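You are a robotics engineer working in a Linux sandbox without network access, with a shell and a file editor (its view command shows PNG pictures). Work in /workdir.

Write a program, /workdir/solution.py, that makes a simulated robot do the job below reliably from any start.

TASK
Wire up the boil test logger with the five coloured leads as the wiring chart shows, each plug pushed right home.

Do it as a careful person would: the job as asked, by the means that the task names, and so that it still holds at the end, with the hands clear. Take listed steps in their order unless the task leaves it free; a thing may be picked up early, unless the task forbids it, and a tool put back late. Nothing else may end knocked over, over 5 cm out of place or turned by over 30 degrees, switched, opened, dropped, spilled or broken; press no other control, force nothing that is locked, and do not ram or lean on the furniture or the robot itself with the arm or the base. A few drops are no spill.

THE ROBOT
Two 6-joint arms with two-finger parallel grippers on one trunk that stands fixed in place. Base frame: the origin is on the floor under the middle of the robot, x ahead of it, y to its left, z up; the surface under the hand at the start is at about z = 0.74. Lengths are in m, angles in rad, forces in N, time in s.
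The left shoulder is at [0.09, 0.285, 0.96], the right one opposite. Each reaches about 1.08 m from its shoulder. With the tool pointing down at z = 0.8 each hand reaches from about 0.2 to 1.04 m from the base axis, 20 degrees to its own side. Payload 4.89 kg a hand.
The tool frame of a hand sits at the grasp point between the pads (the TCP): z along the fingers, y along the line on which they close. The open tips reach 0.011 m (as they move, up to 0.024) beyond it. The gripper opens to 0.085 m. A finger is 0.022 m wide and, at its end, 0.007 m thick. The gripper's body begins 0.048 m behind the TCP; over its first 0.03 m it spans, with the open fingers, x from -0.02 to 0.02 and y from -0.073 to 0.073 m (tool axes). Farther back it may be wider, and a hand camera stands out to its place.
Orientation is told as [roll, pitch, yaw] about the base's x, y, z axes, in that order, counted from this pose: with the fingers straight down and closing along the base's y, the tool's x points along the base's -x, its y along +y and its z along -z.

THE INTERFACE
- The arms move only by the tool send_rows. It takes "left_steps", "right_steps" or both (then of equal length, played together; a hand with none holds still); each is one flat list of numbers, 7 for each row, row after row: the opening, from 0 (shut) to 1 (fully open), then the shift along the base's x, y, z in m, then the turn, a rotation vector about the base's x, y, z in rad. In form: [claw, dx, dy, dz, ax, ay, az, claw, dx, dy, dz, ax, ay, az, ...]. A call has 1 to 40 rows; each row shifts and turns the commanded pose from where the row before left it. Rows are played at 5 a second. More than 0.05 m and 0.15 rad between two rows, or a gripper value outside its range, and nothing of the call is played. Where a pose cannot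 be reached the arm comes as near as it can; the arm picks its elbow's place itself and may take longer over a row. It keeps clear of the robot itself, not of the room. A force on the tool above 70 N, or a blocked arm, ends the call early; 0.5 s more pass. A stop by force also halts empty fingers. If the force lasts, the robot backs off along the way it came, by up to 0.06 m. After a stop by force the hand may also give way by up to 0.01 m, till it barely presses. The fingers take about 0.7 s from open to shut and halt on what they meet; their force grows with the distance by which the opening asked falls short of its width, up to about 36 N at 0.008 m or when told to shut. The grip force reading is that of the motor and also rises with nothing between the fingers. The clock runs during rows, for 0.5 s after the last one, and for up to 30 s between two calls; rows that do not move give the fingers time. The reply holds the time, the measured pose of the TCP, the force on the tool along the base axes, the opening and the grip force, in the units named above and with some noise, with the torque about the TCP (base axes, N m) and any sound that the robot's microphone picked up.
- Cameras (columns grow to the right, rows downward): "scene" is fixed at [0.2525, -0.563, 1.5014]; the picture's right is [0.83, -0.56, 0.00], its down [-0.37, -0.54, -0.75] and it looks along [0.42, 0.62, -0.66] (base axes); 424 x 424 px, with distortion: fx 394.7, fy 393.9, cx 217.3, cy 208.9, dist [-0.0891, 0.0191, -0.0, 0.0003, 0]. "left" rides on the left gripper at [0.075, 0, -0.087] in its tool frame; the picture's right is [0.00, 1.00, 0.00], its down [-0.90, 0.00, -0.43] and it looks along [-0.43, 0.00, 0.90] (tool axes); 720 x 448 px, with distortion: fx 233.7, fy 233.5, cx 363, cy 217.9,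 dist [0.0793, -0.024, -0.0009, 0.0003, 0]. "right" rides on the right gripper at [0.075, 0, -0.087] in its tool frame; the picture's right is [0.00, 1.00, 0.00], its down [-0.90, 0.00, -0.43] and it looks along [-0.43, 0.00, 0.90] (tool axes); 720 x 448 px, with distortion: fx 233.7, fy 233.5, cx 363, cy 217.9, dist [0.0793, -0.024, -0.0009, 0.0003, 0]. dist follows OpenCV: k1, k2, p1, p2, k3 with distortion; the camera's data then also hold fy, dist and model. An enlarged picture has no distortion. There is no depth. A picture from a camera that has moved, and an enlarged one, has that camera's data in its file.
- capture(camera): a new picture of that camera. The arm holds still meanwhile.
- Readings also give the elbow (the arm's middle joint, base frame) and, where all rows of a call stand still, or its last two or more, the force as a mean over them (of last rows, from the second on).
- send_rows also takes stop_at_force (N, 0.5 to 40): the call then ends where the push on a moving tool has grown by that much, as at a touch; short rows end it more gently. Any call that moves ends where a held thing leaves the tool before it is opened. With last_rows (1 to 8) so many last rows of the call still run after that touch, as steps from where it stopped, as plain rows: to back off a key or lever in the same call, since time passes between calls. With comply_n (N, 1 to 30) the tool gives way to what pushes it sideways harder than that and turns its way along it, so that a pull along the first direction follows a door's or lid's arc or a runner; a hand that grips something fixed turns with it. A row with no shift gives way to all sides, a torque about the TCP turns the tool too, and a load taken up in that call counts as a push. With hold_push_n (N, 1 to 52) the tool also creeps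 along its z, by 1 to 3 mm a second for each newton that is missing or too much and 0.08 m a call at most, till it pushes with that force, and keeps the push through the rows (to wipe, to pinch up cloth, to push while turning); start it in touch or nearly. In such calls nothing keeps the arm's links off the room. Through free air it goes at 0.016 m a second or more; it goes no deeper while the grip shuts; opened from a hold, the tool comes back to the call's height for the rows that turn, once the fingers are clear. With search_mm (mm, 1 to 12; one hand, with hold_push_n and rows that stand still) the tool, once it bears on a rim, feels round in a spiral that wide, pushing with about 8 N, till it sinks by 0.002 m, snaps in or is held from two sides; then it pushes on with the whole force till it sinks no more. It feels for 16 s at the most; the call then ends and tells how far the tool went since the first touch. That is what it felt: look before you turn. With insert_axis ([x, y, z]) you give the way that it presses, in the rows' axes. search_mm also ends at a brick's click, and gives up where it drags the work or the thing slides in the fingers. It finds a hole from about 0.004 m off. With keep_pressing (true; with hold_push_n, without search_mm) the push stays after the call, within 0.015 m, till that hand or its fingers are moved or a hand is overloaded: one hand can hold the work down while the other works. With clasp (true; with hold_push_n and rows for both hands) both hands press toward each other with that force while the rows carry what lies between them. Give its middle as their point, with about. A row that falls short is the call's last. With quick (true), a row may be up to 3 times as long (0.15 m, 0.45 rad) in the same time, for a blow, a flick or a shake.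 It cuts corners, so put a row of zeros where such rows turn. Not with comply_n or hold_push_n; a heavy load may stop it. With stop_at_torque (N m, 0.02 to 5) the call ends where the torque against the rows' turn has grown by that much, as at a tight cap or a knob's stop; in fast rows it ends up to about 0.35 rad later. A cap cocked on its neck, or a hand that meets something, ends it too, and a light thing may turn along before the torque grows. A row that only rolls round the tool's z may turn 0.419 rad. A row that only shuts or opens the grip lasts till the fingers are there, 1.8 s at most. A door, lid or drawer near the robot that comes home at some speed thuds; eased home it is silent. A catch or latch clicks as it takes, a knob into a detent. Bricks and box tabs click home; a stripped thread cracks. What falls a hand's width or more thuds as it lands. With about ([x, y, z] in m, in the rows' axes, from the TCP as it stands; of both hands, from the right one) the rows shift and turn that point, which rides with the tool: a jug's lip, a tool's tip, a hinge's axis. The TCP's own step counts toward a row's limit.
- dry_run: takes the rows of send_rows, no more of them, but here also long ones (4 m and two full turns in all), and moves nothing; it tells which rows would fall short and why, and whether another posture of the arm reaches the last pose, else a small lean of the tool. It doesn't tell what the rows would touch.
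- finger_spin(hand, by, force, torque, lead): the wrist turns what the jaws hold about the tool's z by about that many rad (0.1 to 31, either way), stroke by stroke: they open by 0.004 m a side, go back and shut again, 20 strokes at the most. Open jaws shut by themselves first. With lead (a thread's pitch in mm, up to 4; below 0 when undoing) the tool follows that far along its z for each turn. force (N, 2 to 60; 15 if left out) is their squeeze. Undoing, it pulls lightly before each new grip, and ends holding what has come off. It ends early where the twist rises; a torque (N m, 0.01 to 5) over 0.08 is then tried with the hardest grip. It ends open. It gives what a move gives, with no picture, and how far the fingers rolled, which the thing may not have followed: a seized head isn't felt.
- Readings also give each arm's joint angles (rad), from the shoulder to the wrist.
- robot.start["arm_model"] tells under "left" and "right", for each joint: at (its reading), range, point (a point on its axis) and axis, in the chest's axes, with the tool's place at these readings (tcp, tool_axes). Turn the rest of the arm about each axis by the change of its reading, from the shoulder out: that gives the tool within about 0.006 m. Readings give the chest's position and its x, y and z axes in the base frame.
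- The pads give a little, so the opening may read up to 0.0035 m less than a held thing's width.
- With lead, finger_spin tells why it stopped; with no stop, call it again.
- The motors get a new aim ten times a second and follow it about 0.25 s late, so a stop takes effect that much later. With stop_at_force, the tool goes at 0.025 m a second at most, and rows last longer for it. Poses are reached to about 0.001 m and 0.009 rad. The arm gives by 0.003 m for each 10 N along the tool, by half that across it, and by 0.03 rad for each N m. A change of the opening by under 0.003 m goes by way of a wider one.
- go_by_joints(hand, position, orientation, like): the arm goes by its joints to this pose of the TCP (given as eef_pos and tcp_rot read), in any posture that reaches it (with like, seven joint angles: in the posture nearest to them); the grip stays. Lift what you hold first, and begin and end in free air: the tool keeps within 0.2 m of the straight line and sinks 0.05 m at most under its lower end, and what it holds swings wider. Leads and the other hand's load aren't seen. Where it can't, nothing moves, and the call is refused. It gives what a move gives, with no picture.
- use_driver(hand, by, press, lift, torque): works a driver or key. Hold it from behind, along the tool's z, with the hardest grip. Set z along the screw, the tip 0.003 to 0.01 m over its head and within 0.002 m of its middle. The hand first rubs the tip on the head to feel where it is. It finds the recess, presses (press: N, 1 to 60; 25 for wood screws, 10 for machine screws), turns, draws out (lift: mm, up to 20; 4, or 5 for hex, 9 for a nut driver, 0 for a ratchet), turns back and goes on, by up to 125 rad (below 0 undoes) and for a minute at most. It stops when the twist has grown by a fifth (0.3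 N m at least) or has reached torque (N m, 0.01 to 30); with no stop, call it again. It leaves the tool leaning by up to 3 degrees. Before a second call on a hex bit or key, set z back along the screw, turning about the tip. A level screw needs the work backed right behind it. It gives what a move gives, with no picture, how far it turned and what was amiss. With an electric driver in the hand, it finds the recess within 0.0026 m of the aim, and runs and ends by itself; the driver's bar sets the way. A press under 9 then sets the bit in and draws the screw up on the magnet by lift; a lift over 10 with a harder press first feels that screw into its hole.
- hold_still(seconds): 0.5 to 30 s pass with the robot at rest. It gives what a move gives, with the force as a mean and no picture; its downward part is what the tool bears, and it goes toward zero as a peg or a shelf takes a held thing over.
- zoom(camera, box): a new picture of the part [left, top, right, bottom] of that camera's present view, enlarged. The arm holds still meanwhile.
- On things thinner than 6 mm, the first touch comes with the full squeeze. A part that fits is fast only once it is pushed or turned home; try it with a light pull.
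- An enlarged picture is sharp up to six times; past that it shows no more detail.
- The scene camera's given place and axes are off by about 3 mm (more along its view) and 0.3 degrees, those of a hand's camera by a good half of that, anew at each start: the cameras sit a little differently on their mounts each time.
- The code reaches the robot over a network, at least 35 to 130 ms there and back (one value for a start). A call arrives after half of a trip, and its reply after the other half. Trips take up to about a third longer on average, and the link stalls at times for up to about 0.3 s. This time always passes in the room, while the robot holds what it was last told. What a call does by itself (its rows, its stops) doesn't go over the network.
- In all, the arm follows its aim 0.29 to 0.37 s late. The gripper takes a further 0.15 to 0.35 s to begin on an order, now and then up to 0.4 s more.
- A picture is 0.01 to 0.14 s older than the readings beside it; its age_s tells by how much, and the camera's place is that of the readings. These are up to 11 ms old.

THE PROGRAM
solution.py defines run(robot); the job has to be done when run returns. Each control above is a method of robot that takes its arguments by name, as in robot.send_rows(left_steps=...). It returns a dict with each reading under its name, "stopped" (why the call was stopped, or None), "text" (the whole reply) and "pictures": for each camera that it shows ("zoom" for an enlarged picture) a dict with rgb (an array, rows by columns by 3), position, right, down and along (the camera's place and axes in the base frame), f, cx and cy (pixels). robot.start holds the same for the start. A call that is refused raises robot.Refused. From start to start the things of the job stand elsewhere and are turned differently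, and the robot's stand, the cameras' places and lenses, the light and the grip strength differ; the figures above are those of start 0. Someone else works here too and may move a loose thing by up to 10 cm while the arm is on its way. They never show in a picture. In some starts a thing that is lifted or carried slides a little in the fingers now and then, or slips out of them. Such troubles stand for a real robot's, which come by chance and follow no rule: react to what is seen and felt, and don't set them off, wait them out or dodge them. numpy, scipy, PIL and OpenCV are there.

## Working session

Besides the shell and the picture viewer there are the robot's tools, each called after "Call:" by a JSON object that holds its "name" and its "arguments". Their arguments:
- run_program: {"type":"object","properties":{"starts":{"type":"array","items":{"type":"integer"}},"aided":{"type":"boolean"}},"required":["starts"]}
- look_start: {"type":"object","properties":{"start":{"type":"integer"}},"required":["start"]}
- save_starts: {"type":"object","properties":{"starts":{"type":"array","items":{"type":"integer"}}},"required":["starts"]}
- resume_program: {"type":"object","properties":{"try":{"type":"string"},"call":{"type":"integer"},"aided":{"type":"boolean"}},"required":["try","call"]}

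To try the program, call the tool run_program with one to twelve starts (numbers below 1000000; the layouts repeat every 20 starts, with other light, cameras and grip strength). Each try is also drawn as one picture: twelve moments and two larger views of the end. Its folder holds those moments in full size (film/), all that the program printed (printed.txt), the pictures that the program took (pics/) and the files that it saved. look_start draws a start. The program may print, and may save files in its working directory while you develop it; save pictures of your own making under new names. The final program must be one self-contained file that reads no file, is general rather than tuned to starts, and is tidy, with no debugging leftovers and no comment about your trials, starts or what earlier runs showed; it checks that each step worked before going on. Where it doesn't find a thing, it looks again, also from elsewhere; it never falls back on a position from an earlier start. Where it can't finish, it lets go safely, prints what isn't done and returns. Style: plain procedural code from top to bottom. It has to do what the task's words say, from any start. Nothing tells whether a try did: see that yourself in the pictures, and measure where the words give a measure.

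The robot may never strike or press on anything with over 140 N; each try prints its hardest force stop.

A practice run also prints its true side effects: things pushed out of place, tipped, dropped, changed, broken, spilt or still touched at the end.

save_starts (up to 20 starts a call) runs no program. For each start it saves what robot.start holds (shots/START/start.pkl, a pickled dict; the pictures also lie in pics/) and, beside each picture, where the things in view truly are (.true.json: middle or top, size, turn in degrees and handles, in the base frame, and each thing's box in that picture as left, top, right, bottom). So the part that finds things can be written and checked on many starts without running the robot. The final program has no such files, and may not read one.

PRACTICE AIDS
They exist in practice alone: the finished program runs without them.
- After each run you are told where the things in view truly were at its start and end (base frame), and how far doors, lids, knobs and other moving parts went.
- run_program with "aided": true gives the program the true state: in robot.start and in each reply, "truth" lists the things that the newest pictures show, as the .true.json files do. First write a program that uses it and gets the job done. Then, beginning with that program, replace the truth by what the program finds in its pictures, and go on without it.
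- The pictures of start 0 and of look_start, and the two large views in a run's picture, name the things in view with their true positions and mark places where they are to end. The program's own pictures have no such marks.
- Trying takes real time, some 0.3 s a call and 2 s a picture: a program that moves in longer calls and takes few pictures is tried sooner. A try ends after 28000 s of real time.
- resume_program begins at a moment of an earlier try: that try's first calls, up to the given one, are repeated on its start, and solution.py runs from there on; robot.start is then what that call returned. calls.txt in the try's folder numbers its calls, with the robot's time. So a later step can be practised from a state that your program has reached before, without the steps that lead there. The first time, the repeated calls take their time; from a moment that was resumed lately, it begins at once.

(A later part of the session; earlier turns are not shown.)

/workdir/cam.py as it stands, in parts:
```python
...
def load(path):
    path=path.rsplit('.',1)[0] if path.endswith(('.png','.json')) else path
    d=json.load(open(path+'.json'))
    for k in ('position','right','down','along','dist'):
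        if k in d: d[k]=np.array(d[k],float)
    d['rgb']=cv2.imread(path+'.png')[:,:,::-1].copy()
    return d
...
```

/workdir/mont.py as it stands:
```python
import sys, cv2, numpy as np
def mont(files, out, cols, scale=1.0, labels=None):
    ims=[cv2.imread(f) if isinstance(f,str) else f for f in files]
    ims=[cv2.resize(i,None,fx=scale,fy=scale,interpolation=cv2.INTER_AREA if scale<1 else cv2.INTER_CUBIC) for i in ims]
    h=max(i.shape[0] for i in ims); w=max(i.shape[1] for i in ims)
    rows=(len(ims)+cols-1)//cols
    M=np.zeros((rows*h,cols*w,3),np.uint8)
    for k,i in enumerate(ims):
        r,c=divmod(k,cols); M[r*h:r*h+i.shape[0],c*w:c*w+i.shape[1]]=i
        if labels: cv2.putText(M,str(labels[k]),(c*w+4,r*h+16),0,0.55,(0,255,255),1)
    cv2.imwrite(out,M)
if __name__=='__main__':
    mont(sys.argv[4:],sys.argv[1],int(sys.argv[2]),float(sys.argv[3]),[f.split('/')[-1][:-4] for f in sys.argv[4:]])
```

```bash
cd /workdir; for d in runs/031_*; do echo "$d: $(wc -c < $d/printed.txt) $(ls $d/pics | wc -l)"; done; ls runs/031_start335/pics | tail -24; tail -32 runs/031_start335/calls.txt | cut -c1-150; cat pv.py
```

```text
runs/031_start15346: 0 258
runs/031_start332: 0 196
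runs/031_start333: 0 220
runs/031_start334: 0 200
runs/031_start335: 0 290
runs/031_start336: 0 264
runs/031_start337: 0 270
runs/031_start338: 0 216
runs/031_start339: 0 246
runs/031_start40009: 0 322
runs/031_start7342: 0 220
runs/031_start90017: 0 258
623_zoom.json
623_zoom.png
626_zoom.json
626_zoom.png
631_zoom.json
631_zoom.png
633_zoom.json
633_zoom.png
635_zoom.json
635_zoom.png
637_zoom.json
637_zoom.png
639_zoom.json
639_zoom.png
641_zoom.json
641_zoom.png
645_zoom.json
645_zoom.png
647_zoom.json
647_zoom.png
649_zoom.json
649_zoom.png
651_zoom.json
651_zoom.png
566 1033.0 s send_rows
567 1035.1 s send_rows
568 1035.2 s zoom
569 1037.4 s send_rows
570 1040.3 s send_rows
571 1040.3 s zoom
572 1042.6 s send_rows
573 1047.5 s send_rows
574 1050.2 s send_rows
575 1050.3 s zoom
576 1052.2 s send_rows
577 1052.2 s zoom
578 1054.1 s send_rows
579 1054.1 s zoom
580 1056.2 s send_rows
581 1056.2 s zoom
582 1058.1 s send_rows
583 1058.2 s zoom
584 1060.0 s send_rows
585 1060.1 s zoom
586 1061.1 s send_rows
587 1065.0 s send_rows
588 1068.8 s send_rows
589 1068.9 s zoom
590 1070.7 s send_rows
591 1070.8 s zoom
592 1072.8 s send_rows
593 1072.9 s zoom
594 1074.9 s send_rows
595 1075.0 s zoom
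596 1076.0 s send_rows
597 1079.3 s send_rows
import sys,glob,cv2
from mont import mont
# usage: pv.py cols scale run:p,p,p run:p,...
ims=[];labs=[]
for a in sys.argv[3:]:
    run,ps=a.split(':'); z=sorted(glob.glob(f'runs/{run}/pics/*zoom.png'),key=lambda f:int(f.split('/')[-1].split('_')[0]))
    for p in ps.split(','): ims.append(cv2.imread(z[int(p)])); labs.append(run[-3:]+' p'+p)
mont(ims,'v/a.png',int(sys.argv[1]),float(sys.argv[2]),labs)
```

```bash
cd /workdir && python3 pv.py 3 0.6 031_start333:-10,-9,-8 031_start335:-10,-9,-8 031_start40009:-10,-9,-8 031_start336:-10,-9,-8
```

```text
(no output)
```

View /workdir/v/a.png

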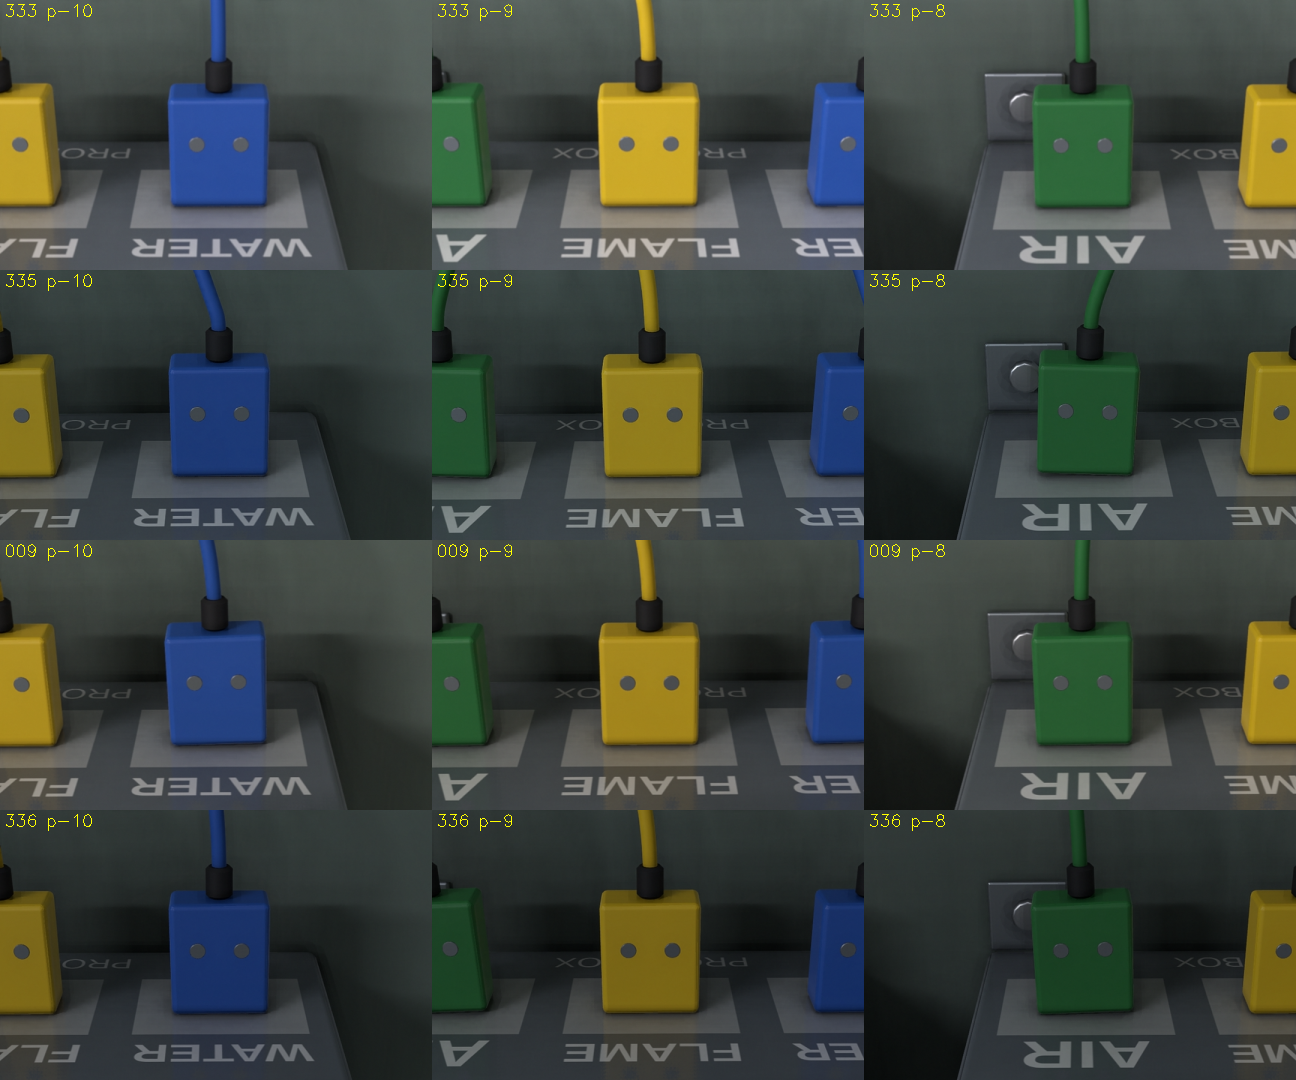

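```bash
cd /workdir; cat mont.py; cat > seq.py <<'EOF'
import sys, glob, json, numpy as np
# lists the enlarged pictures of a run with the camera's place
for run in sys.argv[1:]:
    z = sorted(glob.glob(f'runs/{run}/pics/*zoom.json'), key=lambda f: int(f.split('/')[-1].split('_')[0]))
    out = []
    for i, f in enumerate(z):
        j = json.load(open(f))
        p = j.get('position') or j.get('pos')
        out.append(f"{i}:{p[0]:.2f},{p[1]:.2f},{p[2]:.2f}")
    print(run, ' '.join(out))
EOF
cat runs/031_start335/pics/651_zoom.json | head -c 600; echo; python3 seq.py 031_start335
```

```text
import sys, cv2, numpy as np
def mont(files, out, cols, scale=1.0, labels=None):
    ims=[cv2.imread(f) if isinstance(f,str) else f for f in files]
    ims=[cv2.resize(i,None,fx=scale,fy=scale,interpolation=cv2.INTER_AREA if scale<1 else cv2.INTER_CUBIC) for i in ims]
    h=max(i.shape[0] for i in ims); w=max(i.shape[1] for i in ims)
    rows=(len(ims)+cols-1)//cols
    M=np.zeros((rows*h,cols*w,3),np.uint8)
    for k,i in enumerate(ims):
        r,c=divmod(k,cols); M[r*h:r*h+i.shape[0],c*w:c*w+i.shape[1]]=i
        if labels: cv2.putText(M,str(labels[k]),(c*w+4,r*h+16),0,0.55,(0,255,255),1)
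    cv2.imwrite(out,M)
if __name__=='__main__':
    mont(sys.argv[4:],sys.argv[1],int(sys.argv[2]),float(sys.argv[3]),[f.split('/')[-1][:-4] for f in sys.argv[4:]])
{"position": [0.6875, -0.2646, 0.9807], "right": [-0.0009, 1.0, -0.005], "down": [0.8995, 0.0029, 0.4371], "along": [0.4371, -0.0041, -0.8994], "f": 1409.8, "cx": 365.9, "cy": 302.2, "age_s": 0.023}
031_start335 0:0.58,0.34,1.04 1:0.58,0.15,1.04 2:0.58,-0.18,1.04 3:0.58,0.01,1.04 4:0.63,-0.16,0.99 5:0.53,-0.19,0.88 6:0.53,-0.19,0.83 7:0.65,-0.27,0.87 8:0.68,-0.27,0.87 9:0.58,-0.18,1.04 10:0.58,0.01,1.04 11:0.66,0.01,0.99 12:0.56,-0.02,0.88 13:0.56,-0.02,0.83 14:0.65,0.02,0.87 15:0.68,0.02,0.87 16:0.58,-0.18,1.04 17:0.58,0.01,1.04 18:0.58,0.34,1.04 19:0.58,0.15,1.04 20:0.65,0.17,0.99 21:0.55,0.15,0.88 22:0.55,0.15,0.83 23:0.65,0.19,0.87 24:0.68,0.19,0.87 25:0.58,0.34,1.04 26:0.58,0.15,1.04 27:0.69,0.06,0.99 28:0.61,0.08,0.88 29:0.61,0.08,0.84 30:0.65,0.08,0.87 31:0.68,0.08,0.87 32:0.58,0.34,1.04 33:0.58,0.15,1.04 34:0.58,-0.18,1.04 35:0.58,0.01,1.04 36:0.62,-0.10,0.99 37:0.55,-0.18,0.88 38:0.55,-0.18,0.83 39:0.65,-0.03,0.87 40:0.68,-0.03,0.87 41:0.58,-0.18,1.04 42:0.58,0.01,1.04 43:0.68,-0.05,0.99 44:0.59,-0.07,0.89 45:0.59,-0.07,0.85 46:0.59,-0.07,0.84 47:0.66,-0.15,0.88 48:0.69,-0.15,0.88 49:0.58,0.34,1.04 50:0.58,0.15,1.04 51:0.69,0.36,0.99 52:0.62,0.29,0.88 53:0.62,0.29,0.84 54:0.65,0.14,0.87 55:0.68,0.13,0.87 56:0.58,0.34,1.04 57:0.58,0.15,1.04 58:0.67,0.40,0.99 59:0.61,0.32,0.88 60:0.61,0.32,0.83 61:0.65,0.29,0.87 62:0.65,0.29,0.87 63:0.67,0.29,0.87 64:0.58,0.34,1.04 65:0.58,0.15,1.04 66:0.65,0.23,0.99 67:0.56,0.22,0.89 68:0.56,0.22,0.86 69:0.56,0.22,0.85 70:0.58,0.34,1.04 71:0.58,0.15,1.04 72:0.65,0.27,0.99 73:0.60,0.25,0.99 74:0.56,0.20,0.87 75:0.58,0.34,1.04 76:0.58,0.15,1.04 77:0.61,0.23,0.99 78:0.51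,0.26,0.88 79:0.51,0.26,0.84 80:0.65,0.41,0.87 81:0.68,0.40,0.87 82:0.58,0.34,1.04 83:0.58,0.15,1.04 84:0.69,0.15,0.99 85:0.69,0.19,0.99 86:0.61,0.23,0.87 87:0.58,0.34,1.04 88:0.58,0.15,1.04 89:0.69,0.21,0.99 90:0.64,0.23,0.89 91:0.64,0.23,0.86 92:0.58,0.34,1.04 93:0.58,0.15,1.04 94:0.69,0.21,0.99 95:0.64,0.20,0.89 96:0.64,0.20,0.86 97:0.58,0.34,1.04 98:0.58,0.15,1.04 99:0.69,0.21,0.99 100:0.69,0.19,0.99 101:0.59,0.16,0.87 102:0.58,0.34,1.04 103:0.58,0.15,1.04 104:0.69,0.21,0.99 105:0.63,0.17,0.89 106:0.61,0.16,0.86 107:0.61,0.16,0.85 108:0.66,0.35,0.88 109:0.69,0.35,0.88 110:0.69,0.40,0.98 111:0.69,0.35,0.98 112:0.69,0.29,0.98 113:0.69,0.19,0.98 114:0.69,0.13,0.98 115:0.69,0.08,0.98 116:0.69,0.03,0.98 117:0.69,-0.03,0.98 118:0.69,-0.14,0.98 119:0.69,-0.26,0.98 120:0.67,0.13,0.87 121:0.67,0.13,0.87 122:0.69,0.40,0.98 123:0.69,0.35,0.98 124:0.69,0.29,0.98 125:0.69,0.19,0.98 126:0.69,0.13,0.98 127:0.69,0.08,0.98 128:0.69,0.03,0.98 129:0.69,-0.03,0.98 130:0.69,-0.14,0.98 131:0.69,-0.26,0.98
```

```bash
cd /workdir && python3 pv.py 5 0.4 031_start335:49,60,61,62,63,64,66,69,72,74,77,81,84,86,89,91,94,96,99,101,104,107,109,114,120,121,126
```

```text
(no output)
```

View /workdir/v/a.png

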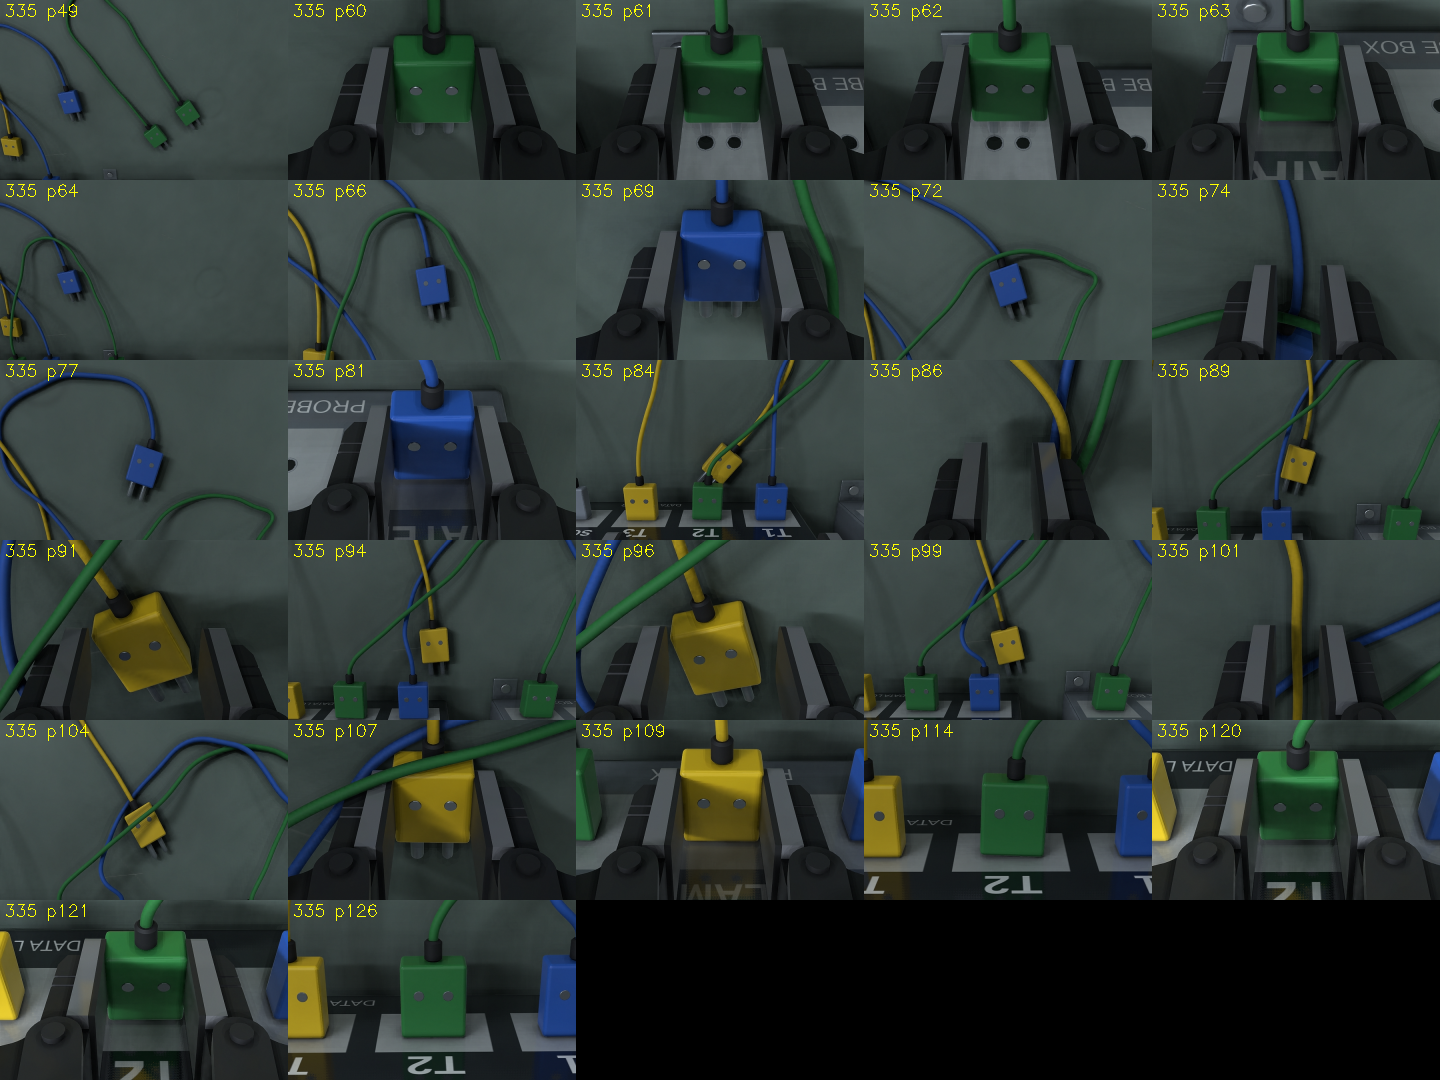

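```bash
cd /workdir && cat > seq2.py <<'EOF'
import sys, glob, json, numpy as np
# one letter for each enlarged picture: S survey, L look at a plug, h hand low, P at the panel, I inspection
for d in sorted(glob.glob('runs/03[01]_*')):
    z = sorted(glob.glob(f'{d}/pics/*zoom.json'), key=lambda f: int(f.split('/')[-1].split('_')[0]))
    P = np.array([json.load(open(f))['position'] for f in z])
    face = P[-1, 0] + 0.1025
    s = ''
    for p in P:
        s += 'S' if p[2] > 1.02 else 'L' if p[2] > 0.986 else 'I' if p[2] > 0.95 else 'P' if (p[0] > face - 0.145 and 0.865 < p[2] < 0.886) else 'h'
    groups = [g for g in s.split('S') if g]
    print(d[9:], len(P), ' '.join(groups))
EOF
python3 seq2.py
```

```text
start320 110 LhhPP LhhPP LhhPP LhhPP LhhPP LhhPP Lhhh Lhhh LhhPPP LhhhPPP LhhhPP LLh LhhPPPIIIIIIIIII
start321 86 LhhPP LhhPP LhhPP LhhPP LhhPP LPhPP LhhhPP LhhhPPP LhhPP LPhPPPIIIIIIIIII
start322 101 LhhPP LPhhPP LhhhP LhhPP LhhhP LhhPhP LPhhhP LhhPPP LLh LLh LhhhPP LhhhPPPIIIIIIIIII
start323 88 LhhPPP LhhhP LhhPP LhhPP LhhPP LhhPP LhhhP LhhPP LhhhPP LhhhPIIIIIIIIII
start324 90 LhhPP LhhPP LhhPP LhhPPP LhhPP LhhPP LhhhPP LhhhPPP LhhPP LhhPPIIIIIIIIII
start325 87 LhhPP LhhPP LhhPP LhhPP LhhPP LhhPP LhhPP LhhPP LhhhPP LhhPPIIIIIIIIII
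start326 114 LhhPhP LhhPP LhhPP LhhPPP LhhhPP LhhhPP LhhPP LPhhhP LhhhPP LhhhPhh Lhh LLh LhhPPPIIIIIIIIII
start327 94 LhhPP LhhPP LhhPP LhhPP LhhPP LhhhPP LLh LhhPP LhhPPP LhhPP LhhhPPIIIIIIIIII
start328 92 LhhPP LhhPP LhhPP LhhhPP LhhPP LhhPP LhhPPP LhhPhP LhhhPhh LhhhPPIIIIIIIIII
start329 117 LhhhPP LhhhPP LhhPP LPhPP LLh LhhPP LPhPP LhhhPPPP LhhhPP LhhhPhh LLh LLh LLh LhhhPPIIIIIIIIII
start330 93 LhhPP LhhPP LhhPP LhhPPP LhhPP LhhPP LhhPP LhhPP Lhh LhhhPP LhhPPIIIIIIIIII
start331 92 LhhPP LhhPP LhhhP LhhhP LhhPP LhhhPP LLh LhhhP LhhhP LhhPP LhhPPIIIIIIIIII
start15346 116 LhhPP LhhhP LhhhP LhhhhP LhhhPP LhhhPP LhhhP LPhhhP LhhhPP LhhhhhPhPP Lhh LLh LhhPPPLIIIIIIIII
start332 85 LhhPP LhhPP LhhPP LhhPP LhhPP LhhPP LhhPP LhhPP LhhPP LhhPhPIIIIIIIIII
start333 97 LhhPP LhhPP LhhPP LhhhP LhhPP LhhhP LhhhP LhhhP LLh LhhhPP LLh LhhhPIIIIIIIIII
start334 87 LhhPPP LhhPP LhhPP LhhPP LhhPP LhhhPP LhhPP LhhPPP LhhPP LhhPPIIIIIIIIII
start335 132 LhhPP LhhPP LhhPP LhhPP LhhPP LhhhPP LhhPP LhhPPP Lhhh LLh LhhPP LLh Lhh Lhh LLh LhhhPPIIIIIIIIIIPPIIIIIIIIII
start336 119 LhhPP LhhPP LhhPP LhhPP LhhPP LhhPP LLh LhhPhP LhhhP Lhhh LLh LhhhPPP LhhhPhhIIIIIIIIIIPPIIIIIIIIII
start337 122 LhhPP LhhhPPP LhhPPP LhhhPPP LLP LhhhPP LhhhPP LhhPP LhhPhPP Lhhh Lhhh LLh Lhh LhhhPhh LhhhPhhIIIIIIIIII
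start338 95 LPhPP LPhhPP LhhPP LhhhP LLh LhhPPP LhhPP LhhhP LPhhhP LhhhPP LhhPPIIIIIIIIII
start339 110 LhhPP LhhPP LhhPP LhhPP LhhPP LhhhPP LhhPP LPhPPP Lhh LLh LhhhPP LhhhPPIIIIIIIIIIPPPPIIIIIIIIII
start40009 148 LhhhPP LhhhP LhhPP LPhPPP LLh Lhhhhh LPhhhP Lhhh Lhhh LLh Lhhh Lhhh LLh LhhhhPPP LhhhPP LhhhPhh LLh LLh LhhhPPIIIIIIIIII
start7342 97 LhhPP LPhhP LhhhP LhhhhP LhhhP LhhhP LPhhP LhhPP LLh LLh LhhhPP LhhhPPIIIIIIIIII
start90017 116 LhhPP LhhhPPP LhhPPP LhhhPP LhhPPP LhhPP LhhPPP Lhhh LLh LhhPP LhhhPP LhhhPPPIIIIIIIIIIPPPPIIIIIIIIII
```

```bash
cd /workdir && cat > seq3.py <<'EOF'
import sys, glob, json, numpy as np
d = 'runs/' + sys.argv[1]
z = sorted(glob.glob(f'{d}/pics/*zoom.json'), key=lambda f: int(f.split('/')[-1].split('_')[0]))
P = np.array([json.load(open(f))['position'] for f in z])
out, cur = [], []
for i, p in enumerate(P):
    if p[2] > 1.02:
        if cur: out.append(cur); cur = []
    else: cur.append(i)
out.append(cur)
print(' '.join(f"[{g[0]}-{g[-1]}]" for g in out))
EOF
for r in 031_start40009 031_start337 031_start90017 031_start339 031_start336 031_start15346 030_start320; do echo $r $(python3 seq3.py $r); done
```

```text
031_start40009 [4-9] [14-18] [21-25] [30-35] [40-42] [45-50] [53-58] [61-64] [67-70] [73-75] [78-81] [84-87] [90-92] [95-102] [105-110] [113-119] [122-124] [127-129] [132-147]
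031_start337 [4-8] [11-17] [20-25] [28-34] [37-39] [42-47] [50-55] [58-62] [65-71] [74-77] [80-83] [86-88] [91-93] [96-102] [105-121]
031_start90017 [4-8] [11-17] [20-25] [28-33] [36-41] [44-48] [51-56] [59-62] [65-67] [70-74] [77-82] [85-115]
031_start339 [4-8] [11-15] [18-22] [25-29] [32-36] [39-44] [47-51] [54-59] [62-64] [67-69] [72-77] [80-109]
031_start336 [4-8] [11-15] [20-24] [27-31] [36-40] [43-47] [50-52] [55-60] [63-67] [70-73] [76-78] [81-87] [90-118]
031_start15346 [4-8] [13-17] [20-24] [27-32] [35-40] [45-50] [55-59] [62-67] [70-75] [78-87] [90-92] [95-97] [100-115]
030_start320 [4-8] [13-17] [20-24] [27-31] [36-40] [43-47] [50-53] [56-59] [64-69] [72-78] [81-86] [89-91] [94-109]
```

```bash
cd /workdir && python3 pv.py 6 0.36 031_start40009:40,45,50,53,61,64,67,70,73,78,81,84,87,90,95,101,105,122,127,132 031_start337:74,77,80,83,86,91,93,96 031_start90017:59,62,65,70,91,101,102,103,104,105 031_start339:88,96,97,99
```

```text
(no output)
```

View /workdir/v/a.png

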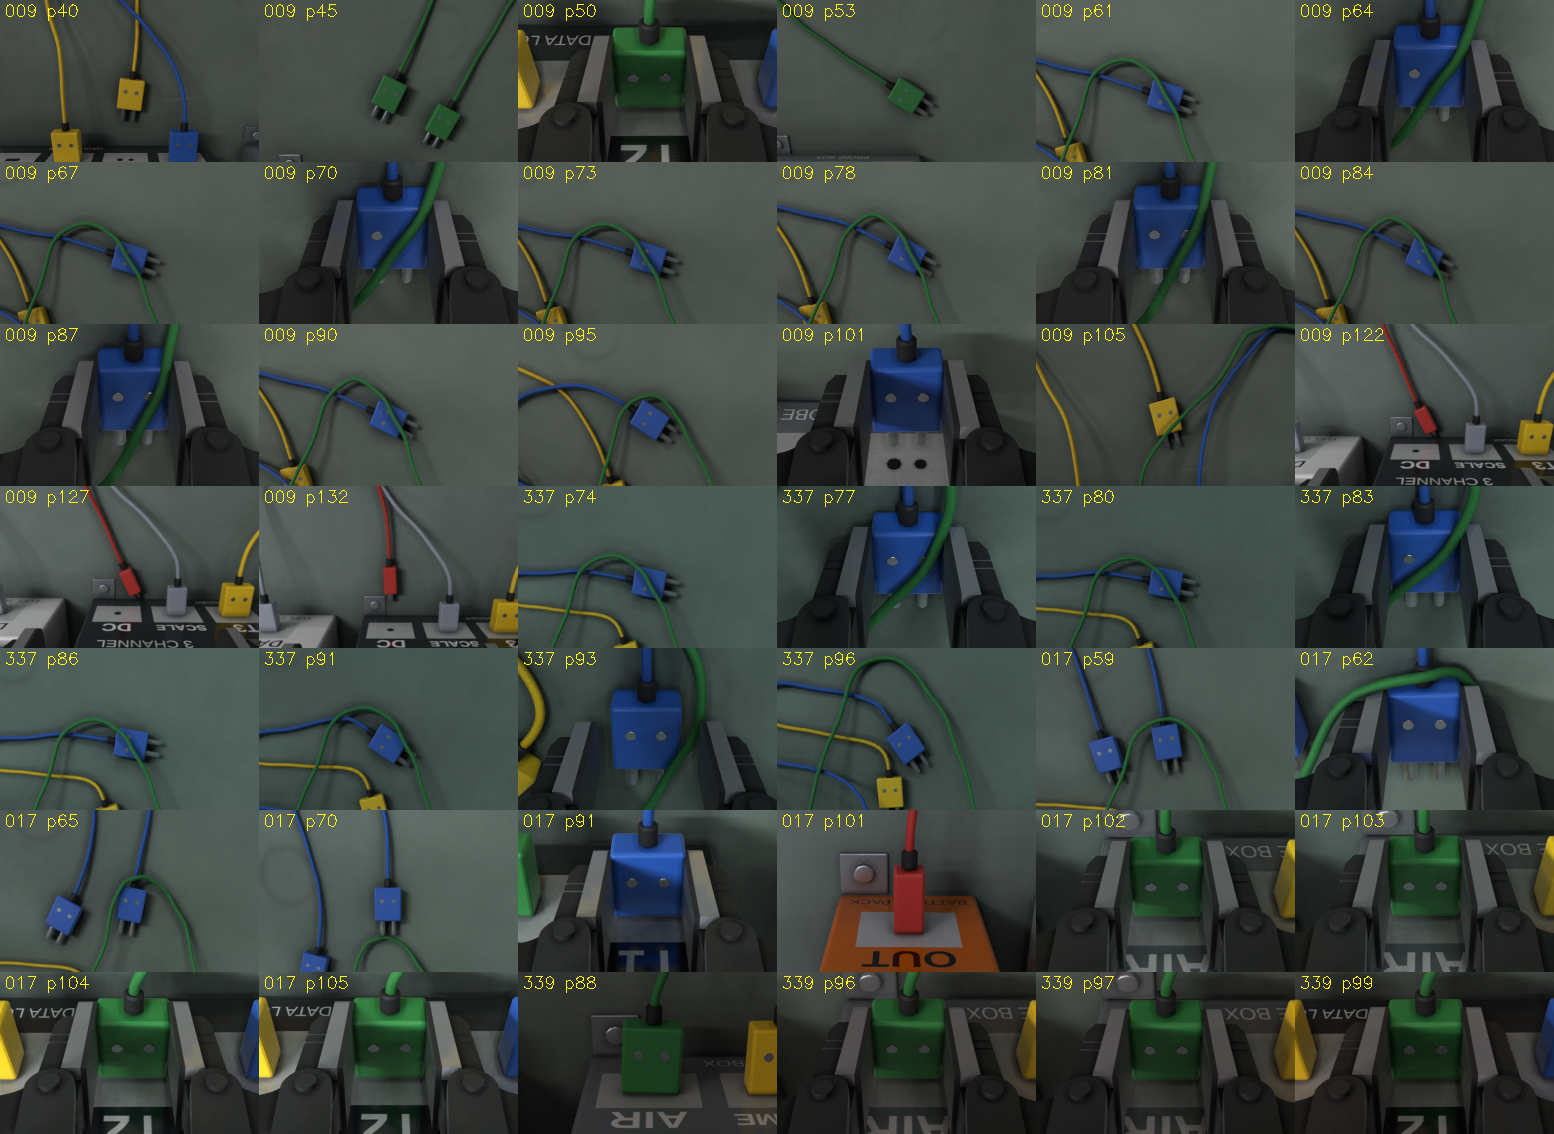

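```bash
cd /workdir && cmp solution.py runs/030_start320/solution.py && cmp solution.py runs/031_start90017/solution.py && echo same && grep -cE "open\(|pickle|json|#dbg|truth" solution.py
```

```text
same
0
```

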